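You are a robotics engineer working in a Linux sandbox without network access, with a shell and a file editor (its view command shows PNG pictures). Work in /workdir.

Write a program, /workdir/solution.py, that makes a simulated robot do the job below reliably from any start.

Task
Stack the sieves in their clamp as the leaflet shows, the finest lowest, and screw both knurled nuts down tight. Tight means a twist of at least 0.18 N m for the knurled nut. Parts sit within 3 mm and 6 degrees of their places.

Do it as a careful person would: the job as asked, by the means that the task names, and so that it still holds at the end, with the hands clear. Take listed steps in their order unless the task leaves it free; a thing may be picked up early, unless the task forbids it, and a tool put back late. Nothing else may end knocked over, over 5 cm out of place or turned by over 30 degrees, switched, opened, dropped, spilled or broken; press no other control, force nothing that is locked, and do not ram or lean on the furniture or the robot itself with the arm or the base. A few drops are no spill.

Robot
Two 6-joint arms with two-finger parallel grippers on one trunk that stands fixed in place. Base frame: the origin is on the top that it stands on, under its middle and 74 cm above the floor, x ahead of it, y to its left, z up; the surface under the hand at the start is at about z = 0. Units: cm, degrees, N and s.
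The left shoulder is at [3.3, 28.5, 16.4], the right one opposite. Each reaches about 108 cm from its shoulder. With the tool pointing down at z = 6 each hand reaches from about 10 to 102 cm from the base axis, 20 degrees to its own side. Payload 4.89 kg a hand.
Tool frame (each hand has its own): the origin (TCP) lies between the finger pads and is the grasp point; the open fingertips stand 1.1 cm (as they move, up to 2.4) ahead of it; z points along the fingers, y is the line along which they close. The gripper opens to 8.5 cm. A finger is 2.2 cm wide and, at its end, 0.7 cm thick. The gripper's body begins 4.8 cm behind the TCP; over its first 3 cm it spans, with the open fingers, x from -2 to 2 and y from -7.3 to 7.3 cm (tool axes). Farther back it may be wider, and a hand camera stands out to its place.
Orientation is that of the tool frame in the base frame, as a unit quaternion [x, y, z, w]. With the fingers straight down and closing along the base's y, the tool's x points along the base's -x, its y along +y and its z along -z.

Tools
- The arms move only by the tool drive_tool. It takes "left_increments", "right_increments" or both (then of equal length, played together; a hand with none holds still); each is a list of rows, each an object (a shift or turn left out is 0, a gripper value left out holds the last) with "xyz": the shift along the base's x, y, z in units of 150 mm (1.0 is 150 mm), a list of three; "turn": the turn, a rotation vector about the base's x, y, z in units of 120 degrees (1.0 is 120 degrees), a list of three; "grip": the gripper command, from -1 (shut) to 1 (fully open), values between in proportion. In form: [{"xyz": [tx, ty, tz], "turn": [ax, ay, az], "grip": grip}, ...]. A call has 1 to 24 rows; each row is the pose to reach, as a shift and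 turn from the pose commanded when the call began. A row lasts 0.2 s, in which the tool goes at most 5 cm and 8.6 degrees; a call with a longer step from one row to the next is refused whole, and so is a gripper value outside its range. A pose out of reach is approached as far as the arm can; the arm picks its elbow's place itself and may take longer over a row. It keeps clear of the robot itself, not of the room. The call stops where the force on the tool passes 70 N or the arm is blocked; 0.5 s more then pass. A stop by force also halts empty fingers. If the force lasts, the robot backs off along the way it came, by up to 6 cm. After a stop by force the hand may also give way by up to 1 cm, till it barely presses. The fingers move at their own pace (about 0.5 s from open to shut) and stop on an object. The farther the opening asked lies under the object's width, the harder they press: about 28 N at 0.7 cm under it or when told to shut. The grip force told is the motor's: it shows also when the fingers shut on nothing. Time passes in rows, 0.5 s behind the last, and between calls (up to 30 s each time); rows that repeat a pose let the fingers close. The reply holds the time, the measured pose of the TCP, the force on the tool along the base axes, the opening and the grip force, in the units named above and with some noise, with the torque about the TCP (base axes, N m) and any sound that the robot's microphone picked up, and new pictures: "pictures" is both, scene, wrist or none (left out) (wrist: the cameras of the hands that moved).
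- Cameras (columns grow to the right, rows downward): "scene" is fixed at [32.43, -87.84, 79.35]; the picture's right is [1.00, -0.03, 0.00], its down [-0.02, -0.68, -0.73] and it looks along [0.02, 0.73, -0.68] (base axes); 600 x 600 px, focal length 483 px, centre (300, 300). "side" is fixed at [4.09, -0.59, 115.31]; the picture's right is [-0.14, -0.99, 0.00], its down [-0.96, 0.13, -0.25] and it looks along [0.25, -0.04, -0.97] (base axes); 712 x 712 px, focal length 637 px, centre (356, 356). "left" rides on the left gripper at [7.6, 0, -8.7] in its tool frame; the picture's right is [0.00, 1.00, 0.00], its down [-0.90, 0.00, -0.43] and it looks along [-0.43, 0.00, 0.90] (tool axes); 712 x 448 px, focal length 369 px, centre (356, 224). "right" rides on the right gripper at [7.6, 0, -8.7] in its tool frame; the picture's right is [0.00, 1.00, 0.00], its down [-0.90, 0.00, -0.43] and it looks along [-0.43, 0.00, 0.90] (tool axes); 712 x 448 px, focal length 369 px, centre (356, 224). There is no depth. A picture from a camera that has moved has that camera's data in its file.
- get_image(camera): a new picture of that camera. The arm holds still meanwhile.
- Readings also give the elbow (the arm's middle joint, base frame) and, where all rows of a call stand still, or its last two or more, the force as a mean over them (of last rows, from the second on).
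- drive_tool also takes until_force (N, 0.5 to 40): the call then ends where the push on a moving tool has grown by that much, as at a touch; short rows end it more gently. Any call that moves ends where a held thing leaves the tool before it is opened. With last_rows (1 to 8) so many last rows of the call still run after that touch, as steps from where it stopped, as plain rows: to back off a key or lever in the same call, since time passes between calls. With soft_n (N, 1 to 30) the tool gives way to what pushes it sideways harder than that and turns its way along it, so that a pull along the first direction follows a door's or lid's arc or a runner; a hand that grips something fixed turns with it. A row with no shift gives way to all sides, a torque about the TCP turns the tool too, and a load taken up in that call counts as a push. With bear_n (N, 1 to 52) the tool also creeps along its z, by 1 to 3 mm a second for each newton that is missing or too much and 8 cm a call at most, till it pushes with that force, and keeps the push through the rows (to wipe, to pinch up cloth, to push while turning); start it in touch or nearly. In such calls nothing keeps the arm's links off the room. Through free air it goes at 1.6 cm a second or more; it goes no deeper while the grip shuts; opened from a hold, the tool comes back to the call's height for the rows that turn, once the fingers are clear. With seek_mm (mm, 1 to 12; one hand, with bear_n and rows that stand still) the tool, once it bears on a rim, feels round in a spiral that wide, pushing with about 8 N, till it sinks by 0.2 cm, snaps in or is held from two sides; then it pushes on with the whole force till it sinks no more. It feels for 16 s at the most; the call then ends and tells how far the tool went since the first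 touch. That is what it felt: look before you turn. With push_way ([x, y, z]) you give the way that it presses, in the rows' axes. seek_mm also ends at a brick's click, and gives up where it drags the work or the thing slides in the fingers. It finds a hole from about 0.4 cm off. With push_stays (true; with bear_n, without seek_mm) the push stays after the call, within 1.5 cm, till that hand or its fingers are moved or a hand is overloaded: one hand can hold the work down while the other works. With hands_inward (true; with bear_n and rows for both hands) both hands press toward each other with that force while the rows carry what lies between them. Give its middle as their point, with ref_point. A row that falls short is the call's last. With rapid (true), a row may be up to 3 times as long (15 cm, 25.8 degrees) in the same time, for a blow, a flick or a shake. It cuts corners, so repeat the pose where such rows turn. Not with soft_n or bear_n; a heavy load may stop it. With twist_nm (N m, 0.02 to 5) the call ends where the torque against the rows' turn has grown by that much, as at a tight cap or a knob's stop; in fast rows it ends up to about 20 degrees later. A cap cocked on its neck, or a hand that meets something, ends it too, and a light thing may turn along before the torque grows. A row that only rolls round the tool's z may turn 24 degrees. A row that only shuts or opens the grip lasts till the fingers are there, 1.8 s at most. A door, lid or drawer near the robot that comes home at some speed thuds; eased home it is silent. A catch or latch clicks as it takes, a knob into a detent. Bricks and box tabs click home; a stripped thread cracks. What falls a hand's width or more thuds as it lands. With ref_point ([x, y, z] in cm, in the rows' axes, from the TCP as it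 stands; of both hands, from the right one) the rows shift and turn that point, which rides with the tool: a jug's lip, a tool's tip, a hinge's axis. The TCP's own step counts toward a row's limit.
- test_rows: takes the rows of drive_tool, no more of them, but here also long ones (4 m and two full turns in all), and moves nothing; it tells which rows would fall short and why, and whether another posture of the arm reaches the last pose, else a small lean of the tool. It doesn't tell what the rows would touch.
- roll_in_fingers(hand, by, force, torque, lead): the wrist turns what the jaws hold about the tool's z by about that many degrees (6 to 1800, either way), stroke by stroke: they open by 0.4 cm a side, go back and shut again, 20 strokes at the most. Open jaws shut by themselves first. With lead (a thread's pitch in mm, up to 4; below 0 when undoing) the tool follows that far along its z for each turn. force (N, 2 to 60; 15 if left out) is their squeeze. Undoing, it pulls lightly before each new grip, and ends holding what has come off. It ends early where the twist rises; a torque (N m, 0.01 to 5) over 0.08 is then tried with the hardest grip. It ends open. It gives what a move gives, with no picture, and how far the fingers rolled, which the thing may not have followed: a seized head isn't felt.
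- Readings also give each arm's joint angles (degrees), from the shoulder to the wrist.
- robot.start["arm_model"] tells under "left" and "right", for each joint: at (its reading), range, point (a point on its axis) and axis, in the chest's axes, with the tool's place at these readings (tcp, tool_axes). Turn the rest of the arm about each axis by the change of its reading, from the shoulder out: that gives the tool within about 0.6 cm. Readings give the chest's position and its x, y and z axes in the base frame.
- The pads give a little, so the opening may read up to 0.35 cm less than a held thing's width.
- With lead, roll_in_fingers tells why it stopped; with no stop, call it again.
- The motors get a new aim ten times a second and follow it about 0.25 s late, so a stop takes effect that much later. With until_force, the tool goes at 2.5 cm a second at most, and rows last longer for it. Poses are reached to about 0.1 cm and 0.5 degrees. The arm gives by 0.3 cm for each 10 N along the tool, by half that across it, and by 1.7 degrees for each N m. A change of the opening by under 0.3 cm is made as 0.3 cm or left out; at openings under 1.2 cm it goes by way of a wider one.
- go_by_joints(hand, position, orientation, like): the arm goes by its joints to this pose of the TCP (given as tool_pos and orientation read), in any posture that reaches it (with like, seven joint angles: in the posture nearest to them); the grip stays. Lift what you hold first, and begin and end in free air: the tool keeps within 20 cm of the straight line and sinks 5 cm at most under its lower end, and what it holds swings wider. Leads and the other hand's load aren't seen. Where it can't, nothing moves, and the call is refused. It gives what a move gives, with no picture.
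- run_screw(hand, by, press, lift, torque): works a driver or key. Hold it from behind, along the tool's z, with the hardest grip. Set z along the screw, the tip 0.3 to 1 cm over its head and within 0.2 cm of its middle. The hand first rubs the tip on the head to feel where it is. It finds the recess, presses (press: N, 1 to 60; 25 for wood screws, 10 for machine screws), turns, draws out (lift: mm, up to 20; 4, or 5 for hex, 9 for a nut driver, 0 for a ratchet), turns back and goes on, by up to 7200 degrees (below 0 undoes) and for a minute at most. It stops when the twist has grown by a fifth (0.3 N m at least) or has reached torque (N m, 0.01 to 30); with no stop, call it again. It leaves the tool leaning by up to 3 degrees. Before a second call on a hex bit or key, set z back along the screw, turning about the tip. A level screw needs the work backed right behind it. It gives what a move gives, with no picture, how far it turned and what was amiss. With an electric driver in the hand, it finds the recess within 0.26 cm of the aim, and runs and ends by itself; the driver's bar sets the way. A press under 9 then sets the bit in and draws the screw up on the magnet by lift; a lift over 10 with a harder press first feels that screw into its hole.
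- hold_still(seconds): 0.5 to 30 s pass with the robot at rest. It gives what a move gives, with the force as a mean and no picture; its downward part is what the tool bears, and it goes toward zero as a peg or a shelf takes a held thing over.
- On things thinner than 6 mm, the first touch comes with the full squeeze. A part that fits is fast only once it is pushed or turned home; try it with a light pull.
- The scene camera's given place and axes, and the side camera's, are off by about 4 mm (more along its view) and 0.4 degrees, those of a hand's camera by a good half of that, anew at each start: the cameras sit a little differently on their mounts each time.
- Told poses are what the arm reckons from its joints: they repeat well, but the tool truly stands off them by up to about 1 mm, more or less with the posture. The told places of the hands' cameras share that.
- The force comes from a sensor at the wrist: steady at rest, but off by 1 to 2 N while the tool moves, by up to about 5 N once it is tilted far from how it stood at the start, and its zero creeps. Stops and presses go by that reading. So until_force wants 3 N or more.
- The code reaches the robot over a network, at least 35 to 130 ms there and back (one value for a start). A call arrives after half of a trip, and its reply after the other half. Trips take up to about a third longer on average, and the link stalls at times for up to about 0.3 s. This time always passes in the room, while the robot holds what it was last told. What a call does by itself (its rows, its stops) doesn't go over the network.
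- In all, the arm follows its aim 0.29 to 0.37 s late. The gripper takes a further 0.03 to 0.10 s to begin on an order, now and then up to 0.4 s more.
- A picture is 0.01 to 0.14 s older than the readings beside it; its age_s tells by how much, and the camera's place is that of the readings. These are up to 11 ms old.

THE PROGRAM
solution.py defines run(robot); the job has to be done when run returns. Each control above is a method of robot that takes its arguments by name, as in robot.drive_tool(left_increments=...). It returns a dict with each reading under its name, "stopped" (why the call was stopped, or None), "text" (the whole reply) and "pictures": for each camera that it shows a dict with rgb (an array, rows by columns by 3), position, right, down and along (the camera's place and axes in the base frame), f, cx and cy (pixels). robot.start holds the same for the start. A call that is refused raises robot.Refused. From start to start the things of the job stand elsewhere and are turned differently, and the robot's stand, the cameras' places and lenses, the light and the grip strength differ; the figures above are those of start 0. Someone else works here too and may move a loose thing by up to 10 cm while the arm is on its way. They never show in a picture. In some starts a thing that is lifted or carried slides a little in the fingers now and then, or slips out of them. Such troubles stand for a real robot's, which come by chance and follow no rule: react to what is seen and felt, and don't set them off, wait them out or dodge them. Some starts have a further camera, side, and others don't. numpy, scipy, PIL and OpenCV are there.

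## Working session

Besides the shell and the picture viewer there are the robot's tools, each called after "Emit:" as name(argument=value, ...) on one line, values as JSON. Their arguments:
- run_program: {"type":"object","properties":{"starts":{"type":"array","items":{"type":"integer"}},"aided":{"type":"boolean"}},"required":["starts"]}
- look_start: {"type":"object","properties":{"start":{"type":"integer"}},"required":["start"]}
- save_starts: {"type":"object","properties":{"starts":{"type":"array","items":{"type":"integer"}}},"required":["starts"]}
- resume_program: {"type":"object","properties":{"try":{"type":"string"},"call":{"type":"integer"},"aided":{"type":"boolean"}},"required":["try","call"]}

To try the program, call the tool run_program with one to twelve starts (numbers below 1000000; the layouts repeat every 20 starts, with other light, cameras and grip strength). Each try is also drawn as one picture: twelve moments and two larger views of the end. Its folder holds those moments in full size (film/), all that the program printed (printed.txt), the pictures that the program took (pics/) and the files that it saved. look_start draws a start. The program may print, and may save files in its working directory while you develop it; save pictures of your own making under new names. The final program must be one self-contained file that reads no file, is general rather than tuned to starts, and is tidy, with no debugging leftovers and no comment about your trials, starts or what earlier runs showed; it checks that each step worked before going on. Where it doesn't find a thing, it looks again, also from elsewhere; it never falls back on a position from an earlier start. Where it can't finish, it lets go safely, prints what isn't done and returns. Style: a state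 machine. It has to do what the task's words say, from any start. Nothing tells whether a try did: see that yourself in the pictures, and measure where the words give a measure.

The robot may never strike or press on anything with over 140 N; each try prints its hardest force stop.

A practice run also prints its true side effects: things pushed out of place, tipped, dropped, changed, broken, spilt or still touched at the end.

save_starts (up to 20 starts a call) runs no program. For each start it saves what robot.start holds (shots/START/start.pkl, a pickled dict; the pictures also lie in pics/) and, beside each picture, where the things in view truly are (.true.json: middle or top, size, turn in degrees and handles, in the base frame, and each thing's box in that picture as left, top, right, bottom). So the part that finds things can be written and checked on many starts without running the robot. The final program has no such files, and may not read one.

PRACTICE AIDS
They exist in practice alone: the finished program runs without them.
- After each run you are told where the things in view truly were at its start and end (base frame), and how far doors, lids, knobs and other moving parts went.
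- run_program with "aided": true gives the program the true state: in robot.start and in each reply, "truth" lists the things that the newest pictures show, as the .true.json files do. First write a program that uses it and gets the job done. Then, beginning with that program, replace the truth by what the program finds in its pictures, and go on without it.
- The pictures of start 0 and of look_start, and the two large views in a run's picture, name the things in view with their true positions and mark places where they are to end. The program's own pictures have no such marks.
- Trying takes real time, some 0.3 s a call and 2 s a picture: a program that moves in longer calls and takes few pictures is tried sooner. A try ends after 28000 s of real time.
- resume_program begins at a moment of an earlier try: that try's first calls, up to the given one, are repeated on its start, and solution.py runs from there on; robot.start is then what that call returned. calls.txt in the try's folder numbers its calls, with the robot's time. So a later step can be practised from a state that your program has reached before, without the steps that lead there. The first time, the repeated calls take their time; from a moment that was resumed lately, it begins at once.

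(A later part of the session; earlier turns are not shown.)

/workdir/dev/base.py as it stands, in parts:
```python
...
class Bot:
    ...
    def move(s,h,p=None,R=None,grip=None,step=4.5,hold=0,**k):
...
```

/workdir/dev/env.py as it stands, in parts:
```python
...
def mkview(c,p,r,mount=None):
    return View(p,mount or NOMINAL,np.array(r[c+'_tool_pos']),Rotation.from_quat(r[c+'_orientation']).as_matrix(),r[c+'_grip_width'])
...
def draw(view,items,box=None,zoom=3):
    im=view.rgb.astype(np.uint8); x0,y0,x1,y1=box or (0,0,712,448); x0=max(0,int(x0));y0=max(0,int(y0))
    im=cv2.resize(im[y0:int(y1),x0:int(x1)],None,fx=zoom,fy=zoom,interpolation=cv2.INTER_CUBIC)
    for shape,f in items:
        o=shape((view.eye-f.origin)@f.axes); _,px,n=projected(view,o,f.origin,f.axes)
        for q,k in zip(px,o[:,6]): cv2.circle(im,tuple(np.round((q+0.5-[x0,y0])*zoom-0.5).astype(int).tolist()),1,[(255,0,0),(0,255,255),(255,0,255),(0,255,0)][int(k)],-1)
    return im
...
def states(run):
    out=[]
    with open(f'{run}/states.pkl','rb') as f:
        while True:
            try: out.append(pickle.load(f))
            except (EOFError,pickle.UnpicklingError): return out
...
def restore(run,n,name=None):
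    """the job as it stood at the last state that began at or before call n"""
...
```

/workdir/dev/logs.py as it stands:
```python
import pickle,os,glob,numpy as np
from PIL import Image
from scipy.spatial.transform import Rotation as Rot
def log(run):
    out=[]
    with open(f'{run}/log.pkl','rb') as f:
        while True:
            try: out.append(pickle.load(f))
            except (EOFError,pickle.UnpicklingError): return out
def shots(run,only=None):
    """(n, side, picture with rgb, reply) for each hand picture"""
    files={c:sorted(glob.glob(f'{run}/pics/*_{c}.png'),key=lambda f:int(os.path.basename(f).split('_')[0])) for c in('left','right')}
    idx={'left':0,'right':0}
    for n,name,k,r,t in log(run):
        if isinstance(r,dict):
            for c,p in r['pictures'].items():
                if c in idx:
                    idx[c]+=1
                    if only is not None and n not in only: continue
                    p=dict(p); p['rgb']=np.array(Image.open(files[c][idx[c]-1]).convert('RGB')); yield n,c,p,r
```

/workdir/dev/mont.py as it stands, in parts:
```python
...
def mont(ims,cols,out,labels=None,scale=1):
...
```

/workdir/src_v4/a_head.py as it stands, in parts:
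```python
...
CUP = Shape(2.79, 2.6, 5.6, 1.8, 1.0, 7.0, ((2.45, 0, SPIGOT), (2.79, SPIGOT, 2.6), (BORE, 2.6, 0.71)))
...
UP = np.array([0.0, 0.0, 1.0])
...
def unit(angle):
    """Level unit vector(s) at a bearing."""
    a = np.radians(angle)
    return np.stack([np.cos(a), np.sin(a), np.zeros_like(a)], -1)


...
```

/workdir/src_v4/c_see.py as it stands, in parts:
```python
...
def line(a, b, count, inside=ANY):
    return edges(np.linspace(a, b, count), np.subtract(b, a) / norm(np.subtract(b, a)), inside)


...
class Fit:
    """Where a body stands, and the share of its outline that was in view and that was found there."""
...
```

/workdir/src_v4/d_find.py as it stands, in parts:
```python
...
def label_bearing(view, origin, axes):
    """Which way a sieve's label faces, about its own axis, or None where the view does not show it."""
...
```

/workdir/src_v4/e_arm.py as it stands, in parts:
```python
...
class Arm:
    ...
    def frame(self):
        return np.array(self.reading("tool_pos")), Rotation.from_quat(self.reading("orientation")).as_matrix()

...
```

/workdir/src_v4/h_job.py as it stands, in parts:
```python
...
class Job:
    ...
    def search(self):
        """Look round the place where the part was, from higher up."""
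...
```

```bash
cd /workdir && sed -n 1,45p runs/026_start196/trace.txt | cut -c1-220; ls runs/026_start196; cat dev/harness.py | head -120
```

```text
[0 0s] WAKE pan 
[2 3s] SURVEY pan 
[4 5s]    camera [ 7.67  0.23 -8.43] 0.96
[6 8s]    camera [ 7.72  0.03 -8.89] 1.00
[12 16s]    take_stock missing [] pan:2.08 washer:1.94 washer:1.90 red:1.81 orange:1.67 nut:1.62 blue:1.60 lid:1.59 green:1.57 yellow:1.44 purple:1.42 teal:1.29 nut:1.26 bar:1.17
[12 16s] APPROACH pan 
[12 16s] HOVER pan 
[15 28s] GRASP pan right pick [ 12.37  -0.47   2.99 145.     0.  ] place 0.0 49.18100929780411 part [12.37 -0.47  0.  ] None
[20 36s] CARRY pan 
[22 41s]    measure [0.06 0.   2.92] tilt 0.3 a None
[22 41s]    refit_clamp 0.08 [26.27 -9.98 -0.  ] a-75.6 lean0.1 v0.88 f0.90
[22 41s] STACK pan 
[23 44s]    measure [0.08 0.   2.92] tilt 0.3 a None
[23 44s]    rim [0.03 0.02]
[26 50s]    measure [0.08 0.   2.92] tilt 0.3 a None
[26 50s]    underside pan 0.03 at [26.34 -9.91  4.85 49.03  0.26] stop True
[26 50s] RELEASE pan 
[27 51s] INSPECT pan 
[28 53s]    part_at_seat pan [0.02 0.01 0.04] lean0.1 f0.86
[29 55s] APPROACH purple 
[29 55s] HOVER purple 
[31 59s] HOVER purple 
[33 62s] GRASP purple right pick [ 35.49 -35.54   2.99   5.     0.  ] place 0.0 59.37897050024709 part [ 35.49 -35.54   0.  ] 140.0
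[38 70s] CARRY purple 
[40 74s]    measure [-0.03  0.01  2.99] tilt -0.5 a 135.0
[40 74s]    refit_clamp 0.04 [ 26.19 -10.01  -0.  ] a-75.7 lean0.2 v0.80 f0.85
[40 74s] STACK purple 
[41 77s]    measure [0.   0.   2.99] tilt -0.5 a 141.0
[41 77s]    rim [0.11 0.06]
[44 83s]    measure [0.02 0.01 2.99] tilt -0.5 a 141.0
[44 83s]    underside purple 0.04 at [26.39 -9.93  6.92 59.23 -0.71] stop True
[44 83s] RELEASE purple 
[45 84s] INSPECT purple 
[46 85s]    part_at_seat purple [0.15 0.03 0.07] lean0.2 f0.93
[47 88s] APPROACH blue 
[47 88s] HOVER blue 
[51 95s] GRASP blue left pick [ 30.3   23.88   2.99 -36.     0.  ] place 0.0 -25.725402575354636 part [30.3  23.88  0.  ] 184.0
[56 103s] CARRY blue 
[58 107s]    measure [-0.01 -0.01  3.05] tilt 0.1 a 220.0
[58 107s]    refit_clamp 0.02 [26.24 -9.96 -0.  ] a-75.6 lean0.1 v0.80 f0.89
[58 107s] STACK blue 
[59 110s]    measure [-0.01  0.    3.05] tilt 0.1 a 220.0
[59 110s]    rim [ 0.07 -0.03]
[62 116s]    measure [-0.01  0.    3.05] tilt 0.1 a 220.0
[62 116s]    underside blue 0.03 at [ 26.26 -10.     8.97 -25.88   0.41] stop True
calls.txt
film
film.png
log.pkl
pics
printed.txt
solution.py
states.pkl
trace.txt


# ================= development harness (not part of the final program)
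import pickle as _pickle, time as _time, traceback as _tb
np.set_printoptions(precision=2,suppress=True,linewidth=200)
_R=[None]
class _Recorder:
    def __init__(s, robot, limit):
        s._r=robot; s._t0=_time.time(); s._limit=limit; s._hard=0; s._t=0
        s.Refused=robot.Refused; s.start=robot.start; s._n=0
        s._f=open('log.pkl','wb'); s._dump('start',{},robot.start); s._g=open('trace.txt','w'); s._s=open('states.pkl','wb')
    def _dump(s,name,k,r):
        if isinstance(r,dict):
            r=dict(r); r['pictures']={c:{a:b for a,b in p.items() if a!='rgb'} for c,p in (r.get('pictures') or {}).items()}
        _pickle.dump((s._n,name,k,r,_time.time()-s._t0),s._f); s._f.flush()
    def note(s,*a):
        print(f'[{s._n} {s._t:.0f}s]',*a,file=s._g,flush=True)
    def __getattr__(s,name):
        f=getattr(s._r,name)
        def call(**k):
            if _time.time()-s._t0>s._limit or s._hard>5: raise SystemExit('guard')
            s._n+=1
            try: r=f(**k)
            except s._r.Refused as e:
                s._dump(name,k,'REFUSED '+str(e)); s.note('REFUSED',e); raise
            s._dump(name,k,r); s._t=r.get('time_s',s._t)
            if 'until_force' in k: s._stop=r.get('stopped')
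            if r.get('stopped') and 'as much as was asked' not in r['stopped']: s.note('   stop:',r['stopped'][:90])
            if name=='test_rows' and 'short' in r['text']: s.note('   test:',r['text'][:150])
            if r.get('stopped') and 'limit' in r['stopped']: s._hard+=1
            return r
        return call
def _plain(o):
    if isinstance(o,Arm): return dict(side=o.side,load=_plain(o.load),camera=_plain(o.camera))
    if isinstance(o,(list,tuple)): return [_plain(x) for x in o]
    if isinstance(o,(Part,Hold,Move,Fit,Scene,Camera)): return {k:_plain(v) for k,v in vars(o).items()}
    return o
def _trace(name):
    f=getattr(Job,name)
    def g(self,*a):
        R=_R[0]; m=self.move
        R.note(name.upper(),(self.scene.to_do() or ['-'])[0], '' if m is None or name not in('grasp','grasp_tumbled') else f'{m.arm.side} pick {m.pick} place {m.place} {m.heading} part {m.part.origin} {m.part.angle}')
        _pickle.dump((R._n,name,_plain(self.scene),_plain(m),{k:_plain(a) for k,a in self.arms.items()}),R._s); R._s.flush()
        try: return f(self,*a)
        except Setback as e: R.note('SETBACK',e); raise
    setattr(Job,name,g)
if _QUICK:
    def _noscrew(self):
        self.move.arm.let_go(); self.move.taken=False; self.scene.placed.append(('nut',self.move.place)); self.move.arm.rise(CLEAR); return self.approach
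    Job.screw=_noscrew
for _n in _STATES:
    if hasattr(Job,_n): _trace(_n)
def _spy(cls,name,show):
    f=getattr(cls,name,None)
    if f is None: return
    def g(self,*a,**k):
        r=f(self,*a,**k)
        try: _R[0].note('   '+name,show(self,r,*a))
        except Exception as e: _R[0].note('   '+name,'spy failed',e)
        return r
    setattr(cls,name,g)
def _f(f): return None if f is None else f'{f.origin} a{f.angle:.1f} lean{f.lean:.1f} v{f.in_view:.2f} f{f.found:.2f}'
_spy(Scene,'refit_clamp',lambda s,r,*a:f'{r:.2f} {_f(s.clamp)}')
_spy(Scene,'stud_tip',lambda s,r,v,x,*a:f'{x} {r[0]-s.seat("bar",x,STUD_TOP) if r else None}')
_spy(Scene,'rim',lambda s,r,*a:f'{(r-s.seat("pan",0,r[2]))[:2]}')
_spy(Scene,'part_at_seat',lambda s,r,v,k,x:None if r is None else f'{k} {r.origin-s.seat(k,x)} lean{r.lean:.1f} f{r.found:.2f}')
_spy(Scene,'take_stock',lambda s,r,*a:f'missing {s.missing()} '+' '.join(f'{p.kind}:{p.merit:.2f}' for p in s.loose))
_spy(Hold,'measure',lambda s,r,v:f'{s.offset} tilt {s.tilt:.1f} a {s.angle}')
_spy(Job,'underside',lambda s,r,*a:f'{s.move.part.kind} {r-SEATS[s.move.part.kind]:.2f} at {s.move.arm.pose()} stop {bool(_R[0]._stop)}')
_fh=fit_height
def fit_height(v,o,g,a):
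    r=_fh(v,o,g,a)
    if o is nut_outline: _R[0].note('   nut z %.2f f%.2f'%(r.origin[2],r.found))
    return r
_spy(Part,'lay',lambda s,r,f:f'{s.kind} {_f(f)} -> {s.origin} up {s.up} tumbled {s.tumbled}')
_spy(Scene,'strays',lambda s,r,*a:f'{[x[:2] for x in r]}')
_fc=fitted_camera
def fitted_camera(*a):
    r=_fc(*a); _R[0].note('   camera',r.place,'%.2f'%r.matched); return r
_run=run
def run(robot):
    rec=_R[0]=_Recorder(robot,_LIMIT)
    try: _run(rec)
    except SystemExit as e: print('EXIT',e)
    except Exception: print(_tb.format_exc()[-900:])
    import resource; print('%d MB'%(resource.getrusage(resource.RUSAGE_SELF).ru_maxrss/1024),end=' ')
    print('real %d s, sim %d s, %d calls'%(_time.time()-rec._t0,rec._t,rec._n))
```

```bash
cd /workdir && cat src/d_find.py; cat dev/t_lab3.py; cat dev/env.py
```

```text
# ---------------------------------------------------------------- finding things

HUES = {"red": 27, "orange": 52, "nut": 74, "yellow": 82, "green": 173, "teal": -136, "blue": -104, "purple": -73}
GREY_HUE = -105  # of bare metal, against the table's colour
STUFF = {**{kind: kind for kind in HUES}, "pan": "grey", "lid": "grey", "washer": "dark"}
POSTURES = [(leaned(level_axes(angle), 0, lean), floor)  # in which a fallen part may lie, on the table or on the clamp's base
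            for lean, count in ((0, 1), (25, 6), (55, 8), (90, 10), (125, 6), (155, 5), (180, 1))
            for angle in np.arange(count) * 360 / count for floor in ((0, BASE_TOP) if lean in (0, 25, 180) else (0,))]
BENCH = (np.array([-4.0, -72.0]), np.array([59.0, 60.0]))  # where loose parts can lie
LABEL_HALF, LABEL_SPAN = 28, (1.15, 2.0)  # degrees round the wall, heights on it
LEAFLET_HALF, LEAFLET_DEPTH = 21.0, 19.3
CELL = 0.2


def layer(view, name):
    """How much each pixel is of a colour, is bare metal, is dark metal, or is bright."""
    if name == "light":
        return np.log(view.balanced.mean(-1) + 0.05)
    if name == "dark":
        return np.clip((-0.45 - layer(view, "light")) / 0.3, 0, 1) * layer(view, "grey")
    hue = HUES.get(name, GREY_HUE)
    along, aside = (view.tint @ unit(np.float32(angle))[:2] for angle in (hue, hue + 90))
    if name == "grey":
        return np.clip((along - 0.015) / 0.025, 0, 1) * (norm(view.tint) < 0.12)
    least = 0.11 if name in ("blue", "purple", "teal") else 0.06
    return np.clip((along - least) / 0.05, 0, 1) * np.clip(3 - abs(aside) / (0.085 * abs(along) + 0.003), 0, 1)


class Plan:
    """A view laid flat on a patch of the table, for averaging its layers over rings round each place."""

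    def __init__(self, view, low, high):
        self.view = view
        x, y = np.meshgrid(*(np.arange(a - 4.4, b + 4.4, CELL) for a, b in zip(low, high)), indexing="ij")
        self.places = np.dstack([x, y, 0 * x])
        self.inside = (x >= low[0]) & (x <= high[0]) & (y >= low[1]) & (y <= high[1])
        self.levels, self.layers = {}, {}

    def mean(self, name, z, inner, outer):
        if name not in self.layers:
            self.layers[name] = layer(self.view, name).astype(np.float32)
        if z not in self.levels:
            self.levels[z] = self.view.project(self.places + z * UP).astype(np.float32)
        shown = cv2.remap(self.view.open_to_view, self.levels[z], None, cv2.INTER_NEAREST)
        values = cv2.remap(self.layers[name], self.levels[z], None, cv2.INTER_LINEAR) * shown
        steps = np.arange(-round(outer / CELL), round(outer / CELL) + 1) * CELL
        radius = np.hypot(steps, steps[:, None])
        ring = ((radius >= inner) & (radius <= outer)).astype(np.float32)
        total, share = (cv2.filter2D(image, -1, ring / ring.sum()) for image in (values, shown))
        return np.where(share > 0.5, total / np.maximum(share, 0.5), np.nan)

    def likeness(self, kind):
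        """From 0 to 1, how much each place looks like this kind of thing."""
        mean = self.mean
        if kind in SIEVES:
            tests = [mean(kind, 2.6, 2.45, 2.75), 1.5 * (1 - mean(kind, 2.6, 3.4, 4.2))]
        elif kind == "nut":
            tests = [mean(kind, 1.6, 0.6, 1.3), 1.6 - 2 * mean(kind, 1.6, 2.0, 2.7)]
        elif kind == "washer":
            tests = [(mean("light", 1.0, 1.7, 2.2) - mean("light", 1.0, 0.5, 1.0)) / 0.8, 1.5 * (1 - mean("grey", 1.0, 1.7, 2.5))]
        elif kind == "lid":
            tests = [(mean("light", 1.0, 1.8, 2.6) - mean("light", 2.6, 0, 0.9)) / 0.6, mean("grey", 1.0, 1.5, 2.6),
                     1.5 * (1 - mean("grey", 1.0, 3.5, 4.3))]
        elif kind == "pan":
            tests = [mean("grey", 2.6, 0, 2.0), mean("grey", 2.6, 2.2, 2.7), 1.5 * (1 - mean("grey", 2.6, 3.4, 4.2)),
                     2 + (mean("light", 2.6, 0, 0.9) - mean("light", 2.6, 1.8, 2.7)) / 0.35]
        elif kind == "hole":
            tests = [(mean("light", 1.4, 0.7, 1.1) - mean("light", 1.4, 0, 0.3)) / 0.9, mean("grey", 1.4, 0.7, 1.1)]
        else:
            ring = mean("light", 2.6, 2.55, 3.0)
            tests = [(mean("light", 1.6, 0.5, 1.8) - ring) / 0.8, (mean("light", 1.6, 3.7, 4.4) - ring) / 0.8,
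                     1.5 * mean("grey", 1.6, 3.7, 4.4)]
        return np.clip(np.nan_to_num(np.minimum.reduce(tests)), 0, 1) * self.inside + 0.01 * np.nan_to_num(tests[0])

    def peaks(self, score, least, apart, count):
        peaks = []
        while len(peaks) < count and score.max() > least:
            row, column = np.unravel_index(score.argmax(), score.shape)
            peaks.append((self.places[row, column], min(score.max(), 1.0)))
            cv2.circle(score, (int(column), int(row)), int(apart / CELL), 0, -1)
        return peaks

    def seeds(self, kind, count):
        """The likeliest places, well apart, each with its likeness."""
        return self.peaks(self.likeness(kind), 0.42, 4.5 if kind in STACK else 2.3, count)

    def heaps(self, kind, count):
        """The places with a patch of this kind's colour and about its size, whatever its shape."""
        radius, z = SHAPES[kind].radius, SHAPES[kind].height / 2
        score = self.mean(STUFF[kind], z, 0, 1.05 * radius) - self.mean(STUFF[kind], z, 1.25 * radius, 1.55 * radius)
        return [place for place, _ in self.peaks(np.nan_to_num(score) * self.inside, 0.2, 2 * radius, count)]


def fallen_seeds(view, count):
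    """The likeliest places and angles of a fallen clamp: two grey strips with bare table beside them."""
    grey, posts = layer(view, "grey").astype(np.float32) * view.open_to_view, fallen_posts(np.linspace(7, 19, 5))
    places = np.dstack(np.meshgrid(*map(np.arange, *BENCH, (0.8, 0.8)), [0])).reshape(-1, 1, 3)
    seeds = []
    for angle in np.arange(0.0, 360, 4):
        on, left, right = (sample(grey, view.project(places + (posts + [x, 0, 0]) @ level_axes(angle).T)).mean(1)
                           for x in (0, 1.8, -1.8))
        score = on - np.maximum(left, right)
        seeds.append((places[score.argmax(), 0], angle, score.max()))
    return sorted((seed for seed in seeds if seed[2] > 0.5), key=lambda seed: -seed[2])[:count]


def fit_on_table(view, shape, origin, angle, reach, turns=(0.0,)):
    origin, axes = best_shift(view, shape, origin, level_axes(angle), grid(reach, 0.15 if reach < 1.3 else 0.25), turns)
    return refine(view, shape, origin, axes, (0.5, 0.5, 0, 0, 0, 3 * (len(turns) > 1)), (3, 2, 1.5))


def sightings(view, plan, kind):
    """Things of this kind standing on the table in a view, as pairs of fit and merit."""
    if kind == "bar":
        holes = plan.seeds("hole", 14)
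        tries = [(fit_on_table(view, bar_outline, (a + b) / 2, bearing(b - a), 0.3, (-1, 0, 1)), min(p, q))
                 for (a, p), (b, q) in itertools.combinations(holes, 2) if abs(norm(a - b) - 2 * SPAN) < 0.6]
    elif kind == "clamp":
        rings = [(fit_on_table(view, ring_outline, seed, 0.0, 0.6), like) for seed, like in plan.seeds("ring", 2)]
        tries = [(fit_on_table(view, clamp_outline, ring.origin, 0.0, 0.1, np.arange(0, 180, 1.5)), like)
                 for ring, like in rings if ring.found > 0.5]
    elif kind == "fallen":
        tries = [(fit_on_table(view, fallen_outline, seed, angle, 3.5, (-2, -1, 0, 1, 2)), like)
                 for seed, angle, like in fallen_seeds(view, 2)]
    else:
        tries = [(fit_on_table(view, OUTLINES[kind], seed, 0.0, 1.8 if kind in STACK else 0.9), like)
                 for seed, like in plan.seeds(kind, 2 if kind in SIEVES else 4)]
    return [(fit, like * fit.found * fit.in_view) for fit, like in tries if fit.found > 0.42 and fit.in_view > 0.5]


def surroundings(view, middle, radius):
    """1 in the part of the picture round a place."""
    return view.open_to_view - view.hiding(middle + radius * np.vstack([unit(np.arange(0.0, 360, 15)), UP]))


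def overlap(view, kind, fit, stuff):
    """How well a round part's silhouette and the patch of its colour cover each other."""
    def hull(radius, *heights):
        return fit.origin + np.vstack([radius * unit(np.arange(0.0, 360, 15)) + z * UP for z in heights]) @ fit.axes.T

    shape = SHAPES[kind]
    body = view.open_to_view - view.hiding(*(hull(*wall) for wall in shape.walls))
    if kind in SIEVES and dot(view.eye - fit.origin, fit.axes[:, 2]) > shape.height:
        body *= np.maximum(*(view.hiding(hull(BORE, z)) for z in shape.walls[-1][1:]))
    patch = stuff * surroundings(view, fit.origin + fit.axes[:, 2] * shape.height / 2, 1.5 * shape.radius)
    return (body * stuff).sum() / (np.maximum(body, patch).sum() + 1)


def posture_fits(view, kind, spot, stuff):
    """A round part near a spot, fitted from each posture in which it may lie."""
    shape = SHAPES[kind]
    outline, spread = partial(tumbled_outline, shape.walls), (0.15 * shape.radius,) * 3 + (10, 10, 0)
    reaches = shape.radius * view.f / norm(view.eye - spot) * np.array([0.14, 0.1, 0.07, 0.05])
    for heap in Plan(view, spot[:2] - 3.5, spot[:2] + 3.5).heaps(kind, 1):
        patch = cv2.moments(stuff * surroundings(view, heap + shape.height / 2 * UP, 1.3 * shape.radius))
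        pixel = np.array([patch["m10"], patch["m01"]]) / (patch["m00"] + 1e-6)
        for axes, floor in POSTURES:
            up = axes[:, 2]
            middle = view.on_level(pixel, floor + depth_below(shape, up) + up[2] * shape.height / 2)
            start = best_shift(view, outline, resting(shape, at_height(middle, floor), up), axes, shape.radius * grid(0.28, 0.07))
            fit = refine(view, outline, *start, spread, reaches)
            yield refine(view, outline, fit.origin, fit.axes, spread, (3, 2))


def posture(views, kind, spot):
    """How a round part lies near a spot: the fit on which two close views agree best, or None."""
    def merit(view, fit):
        fit = refine(view, outline, fit.origin, fit.axes, (0.05, 0.05, 0.05, 1, 1, 0), (2, 1.5))
        return (fit.found + overlap(view, kind, fit, stuff[view])) * min(fit.in_view + 0.3, 1) / 2

    shape, best = SHAPES[kind], (0.44, None)
    outline, stuff = partial(tumbled_outline, shape.walls), {view: layer(view, STUFF[kind]).astype(np.float32) for view in views}
    for first, second in itertools.permutations(views, 2):
        for fit in sorted(posture_fits(first, kind, spot, stuff[first]), key=partial(merit, first))[-12:]:
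            for reach, view in itertools.product((8, 6, 4, 3, 2), (second, first)):
                fit = refine(view, outline, fit.origin, fit.axes, (0.1, 0.1, 0.1, 3, 3, 0), (reach,))
            off_table = abs(fit.origin[2] - depth_below(shape, fit.axes[:, 2]))
            rated = (merit(first, fit) + merit(second, fit)) / 2 - 0.25 * np.clip(off_table - 0.15, 0, 0.4)
            best = max(best, (rated, fit), key=lambda pair: pair[0])
    return best[1]


def label_bearing(view, origin, axes):
    """Which way a sieve's label faces, about its own axis, or None where the view does not show it."""
    angles = np.arange(0.0, 360)
    wall = CUP.radius * unit(angles)[:, None] + np.linspace(*LABEL_SPAN, 7)[:, None] * UP
    pixels = view.project(origin + wall @ axes.T)
    sight = (view.eye - origin) @ axes - wall[:, 0]
    shown = (dot(sight, unit(angles)) > 0.14 * norm(sight)) & (sample(view.open_to_view, pixels).min(1) > 0.99)
    white = np.log(np.sort(sample(view.balanced, pixels).min(-1), 1)[:, 3:].mean(1) + 0.1)

    def mean(first, last):
        turns = [np.roll(np.where(shown, white, np.nan), -i) for i in range(first, last + 1)]
        return np.mean(turns, 0)

    rise = np.nan_to_num(np.minimum(mean(1, 2) - mean(-2, -1), 1.3 * (mean(1, 12) - mean(-8, -1))))
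    fall = np.nan_to_num(np.minimum(mean(-2, -1) - mean(1, 2), 1.3 * (mean(-12, -1) - mean(1, 8))))
    sharp = np.nan_to_num(abs(mean(1, 1) - mean(-1, -1)))
    ends = np.roll(rise * (1 + sharp), LABEL_HALF) + np.roll(fall * (1 + sharp), -LABEL_HALF)
    return angles[ends.argmax()] if ends.max() > 0.24 else None


def leaflet_prisms(views):
    """The leaflet, a sloping sheet behind the parts, as a flight of steps."""
    x, y = np.meshgrid(np.arange(34, 74, 0.5), np.arange(-70, 60, 0.5), indexing="ij")
    places, votes, shown = np.dstack([x, y, np.full_like(x, 0.5)]), 0, 0
    for view in views:
        pixels = view.project(places)
        mask = sample(view.open_to_view, pixels)
        votes = votes + mask * np.clip(norm(sample(cv2.blur(view.tint, (3, 3)), pixels)) / 0.008 - 2.4, -1, 1)
        shown = shown + mask
    paper = (votes / (shown + 0.3)).astype(np.float32)
    near = np.dstack(np.meshgrid(np.arange(-16, 16.1, 0.5), np.arange(-28, 28.1, 0.5), [0], indexing="ij"))
    best = (-np.inf, None, None)
    for angle in np.arange(-24.0, 25, 1.5):
        deep, wide = dot(near, unit(angle)), abs(dot(near, unit(angle + 90)))
        pattern = np.where((deep > 0) & (wide < LEAFLET_HALF), 1, -1) * (abs(deep) < 4) * (wide < LEAFLET_HALF + 4)
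        score = cv2.filter2D(paper, -1, pattern.astype(np.float32), borderType=cv2.BORDER_CONSTANT)
        if score.max() > best[0]:
            best = (score.max(), places[np.unravel_index(score.argmax(), score.shape)], angle)
    _, foot, angle = best
    steps = (0, 0.6, 1.2, 1.9, 2.6, 3.3, 4, 5, 6.5, 9, 12, 15.3)
    return [prism(foot + unit(angle) * (a + LEAFLET_DEPTH) / 2, 0.8 + 1.73 * b, 0, ((LEAFLET_DEPTH - a) / 2, LEAFLET_HALF + 0.7), angle)
            for a, b in zip(steps, steps[1:])]


from env import *
ims=[];lab=[]
for run,kind in (('../runs/019_start105','red'),('../runs/023_start127','red'),('../runs/023_start136','purple')):
    S=states(run)
    for i,s in enumerate(S):
        if s[1]!='carry' or s[3]['part']['kind']!=kind: continue
        job=restore(run,s[0],'carry'); hold=job.move.arm.load
        for n,c,p,r in list(shots(run,range(S[i-1][0]+1,s[0]+1)))[-1:]+list(shots(run,range(s[0]+1,S[i+2][0]+1)))[:3]:
            v=mkview(c,p,r,job.arms[c].camera); o,ax=hold.frame(v.tcp,v.tool); l=label_bearing(v,o,ax)
            def ol(eye): return np.vstack([line(CUP.radius*unit(a)+1.15*UP,CUP.radius*unit(a)+2*UP,5) for a in (l-28.,l+28.)])
            ims.append(draw(v,[(ol,Fit(o,ax))] if l is not None else [],(200,100,512,400),1.2)); lab.append(f'{run[-3:]} {n} {l}')
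mont(ims,4,'/workdir/pics/m.png',lab)
import sys,os,glob,time; sys.path[:0]=['/workdir','/workdir/dev']
from logs import *; from mont import mont; from truth import truth,start
for _f in sorted(glob.glob('/workdir/src/*.py')): exec(compile(open(_f).read(),_f,'exec'))
np.set_printoptions(precision=2,suppress=True,linewidth=170)
def mkview(c,p,r,mount=None):
    return View(p,mount or NOMINAL,np.array(r[c+'_tool_pos']),Rotation.from_quat(r[c+'_orientation']).as_matrix(),r[c+'_grip_width'])
def key(n):
    if n=='sieve clamp': return 'clamp'
    for k in SHAPES:
        if k in n.split(): return k
def draw(view,items,box=None,zoom=3):
    im=view.rgb.astype(np.uint8); x0,y0,x1,y1=box or (0,0,712,448); x0=max(0,int(x0));y0=max(0,int(y0))
    im=cv2.resize(im[y0:int(y1),x0:int(x1)],None,fx=zoom,fy=zoom,interpolation=cv2.INTER_CUBIC)
    for shape,f in items:
        o=shape((view.eye-f.origin)@f.axes); _,px,n=projected(view,o,f.origin,f.axes)
        for q,k in zip(px,o[:,6]): cv2.circle(im,tuple(np.round((q+0.5-[x0,y0])*zoom-0.5).astype(int).tolist()),1,[(255,0,0),(0,255,255),(255,0,255),(0,255,0)][int(k)],-1)
    return im
DATA=sorted(glob.glob('/workdir/runs/00[78]_*'))
def dataset():
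    """per run: list of (n,side,view,truth things)"""
    for run in DATA:
        S=list(shots(run)); M={}
        for c in('left','right'):
            n,cc,p,r=[x for x in S if x[1]==c and x[3][c+'_tool_pos'][0]<40 and x[0]>0][0]; M[c]=fitted_camera(p,mkview(c,p,r).table_colour())
        yield run,[(n,c,mkview(c,p,r,M[c]),r['truth']) for n,c,p,r in S if n>0]
def origin_of(t): return at_height(t['centre'],t['foot_top_z'][0])


def states(run):
    out=[]
    with open(f'{run}/states.pkl','rb') as f:
        while True:
            try: out.append(pickle.load(f))
            except (EOFError,pickle.UnpicklingError): return out
def _part(d): return Part(**{k:v for k,v in d.items() if k in Part.__dataclass_fields__})
def restore(run,n,name=None):
    """the job as it stood at the last state that began at or before call n"""
    S=[s for s in states(run) if s[0]<=n and name in (None,s[1])][-1]; L={x[0]:x[3] for x in log(run)}
    class R: start=[L[i] for i in range(S[0]+1) if isinstance(L[i],dict) and 'time_s' in L[i]][-1]
    job=Job(R); sc=job.scene
    for k,v in S[2].items(): setattr(sc,k,v)
    sc.clamp=Fit(**sc.clamp) if sc.clamp else None; sc.loose=[_part(d) for d in sc.loose]; sc.placed=[tuple(p) for p in sc.placed]
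    for side,d in S[4].items():
        a=job.arms[side]; a.camera=Camera(**d['camera'])
        if d['load']: a.load=Hold(**{**d['load'],'part':_part(d['load']['part'])})
    if S[3]:
        m=dict(S[3]); m['arm']=job.arms[m['arm']['side']]; m['part']=m['arm'].load.part if m['arm'].load else next((p for p in sc.loose if norm(p.origin-m['part']['origin'])<1e-6),_part(m['part'])); job.move=Move(**m)
    return job
def view_at(run,n,job=None):
    (k,c,p,r),=list(shots(run,[n]))[:1]
    job=job or restore(run,n)
    return mkview(c,p,r,job.arms[c].camera)
def true_scene(s):
    T=truth(s); sc=Scene(); cl=[t for t in T if t['name']=='sieve clamp'][0]
    sc.clamp=Fit(at_height(cl['centre'],0),level_axes(float(cl['yaw'])))
    sc.loose=[Part(key(t['name']),at_height(t['centre'],0),float(t['yaw']) if key(t['name'])=='bar' else t['yaw']-90. if key(t['name']) in SIEVES else None,1.0) for t in T if key(t['name']) not in (None,'clamp')]
    lf=[t for t in T if t['name']=='leaflet'][0]; a=lf['yaw']+90.; foot=at_height(lf['centre'],0)-unit(a)*LEAFLET_DEPTH/2
    steps=(0, 0.6, 1.2, 1.9, 2.6, 3.3, 4, 5, 6.5, 9, 12, 15.3)
    sc.leaflet=[prism(foot+unit(a)*(p+LEAFLET_DEPTH)/2,0.8+1.73*q,0,((LEAFLET_DEPTH-p)/2,LEAFLET_HALF+0.7),a) for p,q in zip(steps,steps[1:])]
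    return sc
```

```bash
cd /workdir && cat src/g_plan.py; ls runs/026_start196/pics | head -30; cat runs/026_start196/printed.txt
```

```text
# ---------------------------------------------------------------- choosing a move

HOVER = 5.0  # over the grasp
ENTRY = 26.6  # a part's underside as it passes over the studs
GRASP_MARGIN = 0.35
POST_OPENING = 4.0
PARKING = ((46, -55), (52, -52), (54, -46), (54, -40))  # of the right arm; the later ones swing its shoulder less


@dataclass
class Move:
    """One arm takes a part, to a place in the clamp or, without one, to a better spot on the table."""
    arm: Arm
    part: Part
    pick: np.ndarray
    place: float = None
    heading: float = None
    cost: float = 0.0
    taken: bool = False  # the part is off the table and not yet known to be in its place
    fitted: bool = False  # the hand has felt it go home


def pick_poses(part, headings, tilt):
    """The hand's poses for a grasp; the pads take a tumbled part by its middle, as far as what it lies on lets them."""
    shape, lean = part.shape, np.sin(np.radians(tilt))
    tips = part.origin + 0.9 * lean * unit(headings) + (shape.pinch + 0.85 * abs(lean)) * UP
    poses = np.column_stack([tips, headings, np.full(len(headings), float(tilt))])
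    along = tool_axes(poses)[..., 2]
    if part.tumbled:
        poses[:, :3] = part.origin + shape.waist * part.up + 0.7 * along
        poses[:, 2] = np.maximum(poses[:, 2], part.origin[2] - depth_below(shape, part.up) + 0.3 + 1.1 * abs(lean))
    poses[:, :3] -= tip_lead(shape.width) * along
    return poses


def hold_from(part, pick):
    tool, angle = tool_axes(pick), part.angle
    return Hold(part, (part.origin - pick[:3]) @ tool, tool.T @ part.axes(pick[3]), None if angle is None else angle - pick[3])


def eyes(poses):
    return poses[..., :3] + tool_axes(poses) @ NOMINAL.place


class Planner:
    def __init__(self, scene):
        self.scene = scene
        self.ruled_out = []  # pairs of arm and pose to which there was no way
        self.blocked = []  # and those on the way to which it ran into something

    def parked(self, arm):
        """The first parking place in which the arm is well clear of the clamp."""
        poses = np.array([pose((x, y * MIRROR[arm.side], 37), 0) for x, y in PARKING])
        room = prism_gap(arm_chain(arm.side, poses)[1], self.scene.for_travel(arm))
        return poses[np.minimum(room, 1.5).argmax()]

    def room(self, arm, poses, tool, prisms, margin=GRASP_MARGIN):
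        """The room to spare at each pose; a little more where the hand already is, so that a plan does not waver."""
        def like(p, axes):
            return (norm((poses - p)[:, :axes]) < 1.5) & (abs(wrap(poses[:, 3] - p[3])) < 18) & (abs(poses[:, 4] - p[4]) < 5)

        room = clearance(arm.side, poses, tool, prisms, arm.other.body(self.parked(arm.other)), margin) + 0.15 * like(arm.pose(), 2)
        for p in (p for who, p in self.ruled_out + self.blocked if who is arm):
            room[like(p, 3)] = -1
        return room

    def table_cost(self, arm, part, poses):
        """The cost of going down to each pose on the table and up again; infinite where there is no room."""
        scene, hand = self.scene, hand_balls(part.shape.opening)
        prisms = scene.fixtures(arm) + scene.on_table(part)
        room = np.minimum(self.room(arm, poses, hand, prisms), self.room(arm, raised(poses, 2.5), hand, prisms))
        above = self.room(arm, raised(poses, HOVER), hand, scene.for_travel(arm), 0.3)
        return np.where(np.minimum(room, above) > 0, 1.5 - np.minimum(room, 1.5), np.inf) + self.roll_cost(arm, poses)

    def clamp_cost(self, arm, hold, x, headings):
        """The cost of setting a held part in its place with each heading."""
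        scene, kind = self.scene, hold.part.kind
        poses = np.array([hold.hand_pose(scene.seat(kind, x), heading) for heading in headings])
        prisms = scene.fixtures(arm) + (scene.posts() if kind in STACK else [])
        room = np.minimum.reduce([self.room(arm, raised(poses, dz), hand_balls(SHAPES[kind].opening), prisms)
                                  for dz in np.linspace(0, ENTRY - SEATS[kind], 3)])
        cost = np.where(room > 0, 2 * (1.3 - np.minimum(room, 1.3)), np.inf)
        return cost + self.roll_cost(arm, poses) * (8 if kind == "nut" else 1)

    @staticmethod
    def roll_cost(arm, poses):
        return np.nan_to_num(arm_chain(arm.side, poses)[0][:, 5] / 180) ** 2

    def pick_cost(self, arm, part, poses):
        here = arm.pose()
        cost = self.table_cost(arm, part, poses) + norm(poses[:, :2] - self.parked(arm)[:2]) / 40
        cost += abs(wrap(poses[:, 3] - here[3])) / (60 if norm(here[:2] - part.origin[:2]) < 4 else 400)
        if part.kind in SIEVES:
            askew = abs(wrap(poses[:, 3] + 180 - part.likely_angle()))
            cost += np.clip(askew - 50, 0, 30) / (4 if part.angle is None else 40)
        return cost

    def place_headings(self, kind):
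        return self.scene.clamp.angle + (np.array([0.0, 180]) if kind == "bar" else COMPASS)

    def direct(self, arm, part, x):
        """The best way for an arm to take a part straight to a place in the clamp."""
        headings = self.place_headings(part.kind)
        if part.kind in SIEVES:
            grips = headings + part.likely_angle() - self.scene.front()
        else:
            grips = headings - headings[0] + (part.angle or 0.0)
        picks = pick_poses(part, grips, 0)
        cost = self.pick_cost(arm, part, picks)[:, None] + self.clamp_cost(arm, hold_from(part, picks[0]), x, headings)
        if part.kind in SIEVES:
            cost[~np.eye(len(cost), dtype=bool)] = np.inf
        i, j = np.unravel_index(cost.argmin(), cost.shape)
        return Move(arm, part, picks[i], x, headings[j], cost[i, j] + norm(self.scene.seat("bar", x)[:2] - self.parked(arm)[:2]) / 40)

    def awkward(self, arm, part, tilt):
        """The best way for an arm to pick a part up at all, so that it can be set down about level."""
        picks = pick_poses(part, part.headings(), tilt)
        level = wrap(tilt + part.pitch(picks[:, 3]))
        cost = self.table_cost(arm, part, picks) + abs(tilt) / 25 + norm(picks[:, :2] - self.parked(arm)[:2]) / 40
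        cost += abs(level - np.clip(level, -55, 35)) / 8
        here = arm.pose()
        if norm(here[:2] - part.origin[:2]) < 4:
            cost += (abs(wrap(picks[:, 3] - here[3])) + abs(tilt - here[4])) / 40
        return Move(arm, part, picks[cost.argmin()], cost=cost.min())

    def options(self, arms):
        """Groups of moves, the most useful first: to the clamp, to a better spot, and with a neighbour out of the way."""
        scene, kind = self.scene, self.scene.to_do()[0]
        parts = scene.in_the_way()
        if not parts:
            parts = [part for part in scene.loose if part.kind == kind]
            yield [self.direct(arm, part, x) for arm in arms for part in parts if not part.tumbled for x in scene.free_places(kind)]
        yield [self.awkward(arm, part, tilt) for arm in arms for part in parts for tilt in TILTS]
        neighbours = [other for other in scene.loose if not other.set_aside
                      and any(other is not part and prism_gap(other.balls(), [part.prism()]) < 3 for part in parts)]
        yield [self.awkward(arm, part, tilt) for arm in arms for part in neighbours for tilt in TILTS]

    def next_move(self, arms):
        """The best move for the next step; None where no such part is known within reach."""
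        possible = ([move for move in moves if np.isfinite(move.cost)] for moves in self.options(arms))
        return min(next(filter(None, possible), []), key=lambda move: move.cost, default=None)

    def spot(self, arm):
        """A spot in the open for the held part, and a heading that turns it as it is wanted in the clamp."""
        scene, hold = self.scene, arm.load
        part = hold.part
        spots = np.array([(x, y, 0.0) for x in np.arange(26, 49, 2) for y in np.arange(-48, 49, 2)])
        size = BAR_HALF if part.kind == "bar" else part.shape.radius
        balls = np.pad(spots + UP / 2, ((0, 0), (0, 1)), constant_values=size)[:, None]
        free = np.minimum(prism_gap(balls, scene.on_table(part) + scene.standing() + scene.leaflet), prism_gap(balls, scene.posts()) + size - 9)
        home = (38, -22 * MIRROR[arm.side] * (part.set_aside % 2 == 0))
        order = np.argsort(norm(spots[:, :2] - home) / 8 - np.minimum(free, 3.5))
        headings = arm.pose()[3] + COMPASS
        wanted = scene.clamp.angle if part.kind == "bar" else scene.front()
        for origin in spots[order][free[order] > 0.8][:12]:
            poses = np.array([hold.table_pose(origin, heading) for heading in headings])
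            cost = self.table_cost(arm, part, poses)
            if hold.angle is None:
                cost += abs(wrap(headings - headings[0])) / 60
            else:
                cost += abs(wrap(headings + hold.angle - wanted, 180 if part.kind == "bar" else 360)) / 60
            if np.isfinite(cost.min()):
                return origin, headings[cost.argmin()]
        raise Setback("no free spot is left on the table")

    def lookouts(self, arms, spot):
        """Arms and their poses from which a spot shows close by and past the clamp, the handiest first."""
        scene, lookouts = self.scene, []
        for arm, tilt in itertools.product(arms, (0, 25, -25)):
            poses = np.array([backed(pose(spot, heading, tilt), 11) for heading in COMPASS[::4]])
            sight = np.linspace(spot, eyes(poses), 12, axis=1)[:, 3:]
            free = prism_gap(np.pad(sight, ((0, 0), (0, 0), (0, 1)), constant_values=1.5), scene.standing()) > 0
            free &= self.room(arm, poses, hand_balls(OPEN), scene.for_travel(arm), 1.0) > 0
            cost = self.roll_cost(arm, poses) + abs(tilt) / 25 + norm(spot[:2] - self.parked(arm)[:2]) / 10
            lookouts += [(c, arm, p) for c, p in zip(cost[free], poses[free])]
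        return [(arm, p) for _, arm, p in sorted(lookouts, key=lambda lookout: lookout[0])]

    def swing(self, arms):
        """An arm, and its poses as it raises a fallen clamp by one post, as one would a ladder."""
        scene, clamp, ways = self.scene, self.scene.clamp, []
        leans = np.concatenate([np.linspace(LYING, 90, 4), np.linspace(86, 0, 22)])
        for arm, x, z, tilt in itertools.product(arms, (SPAN, -SPAN), (15, 13, 11), (50, 40, 60)):
            poses = np.array([pose(clamp.origin + clamp.axes @ (origin + axes @ [x, 0, z]), clamp.angle + 90, tilt - lean)
                              for lean, (origin, axes) in zip(leans, map(tipped, leans))])
            poses[:, :3] -= tool_axes(poses)[..., 2]
            prisms = scene.fixtures(arm) + [part.prism() for part in scene.loose]
            room = self.room(arm, np.vstack([raised(poses[0], HOVER), poses, backed(poses[-1])]), hand_balls(POST_OPENING), prisms)
            ways.append((min(room.min(), 1.5) + z / 20 - abs(tilt - 50) / 100 if room.min() > 0 else -np.inf, arm, poses))
        merit, arm, poses = max(ways, key=lambda way: way[0])
        if merit == -np.inf:
            raise Stuck("the clamp lies on its side, out of the hands' reach")
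        return arm, poses


000_left.json
000_left.png
000_right.json
000_right.png
000_scene.json
000_scene.png
000_side.json
000_side.png
004_right.json
004_right.png
007_left.json
007_left.png
009_left.json
009_left.png
014_right.json
014_right.png
018_right.json
018_right.png
021_right.json
021_right.png
024_right.json
024_right.png
027_right.json
027_right.png
029_right.json
029_right.png
033_right.json
033_right.png
035_right.json
035_right.png
done: the sieves are stacked and both nuts are tight
206 MB real 1569 s, sim 966 s, 347 calls
```

```bash
cd /workdir/dev && cat > t_lab4.py <<'E'
from env import *
ims=[];lab=[]
for run,kind in (('../runs/026_start196','purple'),):
    S=states(run)
    for i,s in enumerate(S):
        if s[1]!='carry' or s[3]['part']['kind']!=kind: continue
        job=restore(run,s[0],'carry'); hold=job.move.arm.load
        for n,c,p,r in list(shots(run,range(S[i-1][0]+1,s[0]+1)))[-1:]+list(shots(run,range(s[0]+1,S[i+2][0]+1)))[:3]:
            v=mkview(c,p,r,job.arms[c].camera); o,ax=hold.frame(v.tcp,v.tool); l=label_bearing(v,o,ax)
            def ol(eye): return np.vstack([line(CUP.radius*unit(a)+1.15*UP,CUP.radius*unit(a)+2*UP,5) for a in (l-28.,l+28.)])
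            ims.append(draw(v,[(ol,Fit(o,ax))] if l is not None else [],(240,130,472,330),2)); lab.append(f'{run[-3:]} {n} {l}')
mont(ims,2,'/workdir/pics/m.png',lab)
E
python t_lab4.py
```

```text
(no output)
```

View /workdir/pics/m.png

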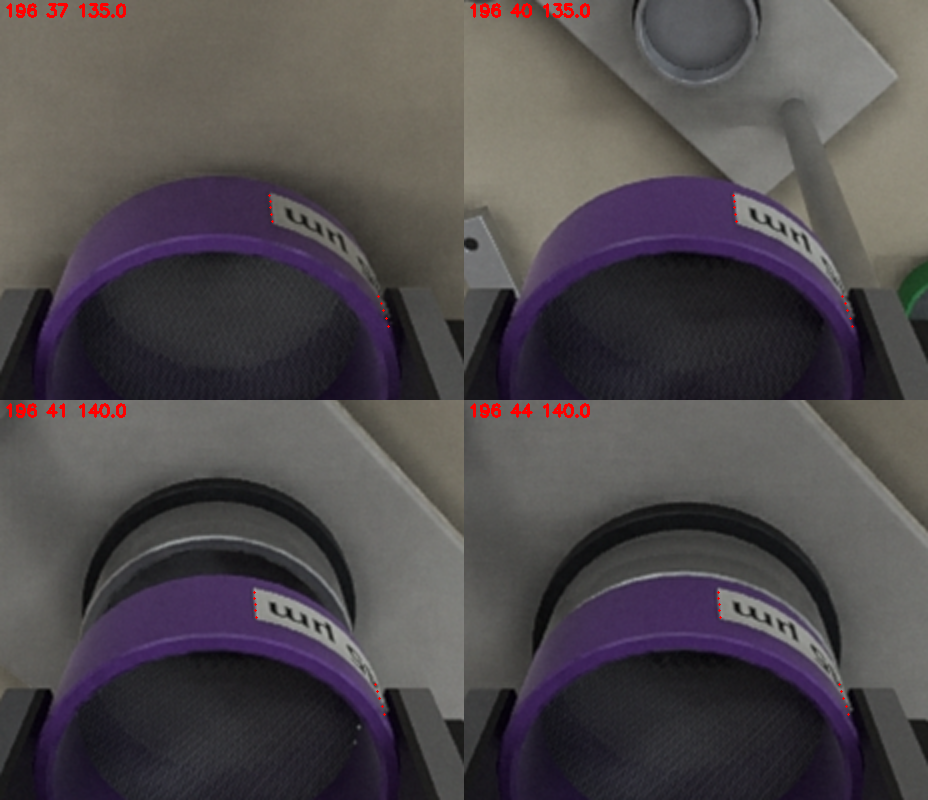

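```bash
cd /workdir && python - <<'E'
import glob,re,collections
H=collections.Counter()
for f in sorted(glob.glob('runs/026_*/trace.txt')):
    seq=[];kind=None
    for l in open(f):
        m=re.match(r'\[(\d+) .*?\] ([A-Z_]+) (\w+)',l)
        if m and m[2] in('GRASP','RELEASE','RECOVER'):
            if len(seq)>1:
                d=[s-seq[0] for s in seq]
                H[int(max(map(abs,d)))]+=1
                if max(map(abs,d))>=2: print(f,kind,seq)
            seq=[];kind=m[3]
        m=re.search(r'measure .* a (-?[\d.]+)$',l)
        if m and kind not in('bar',): seq.append(float(m[1]))
print(H)
E
```

```text
runs/026_start196/trace.txt purple [135.0, 141.0, 141.0]
Counter({0: 73, 1: 10, 6: 1})
```

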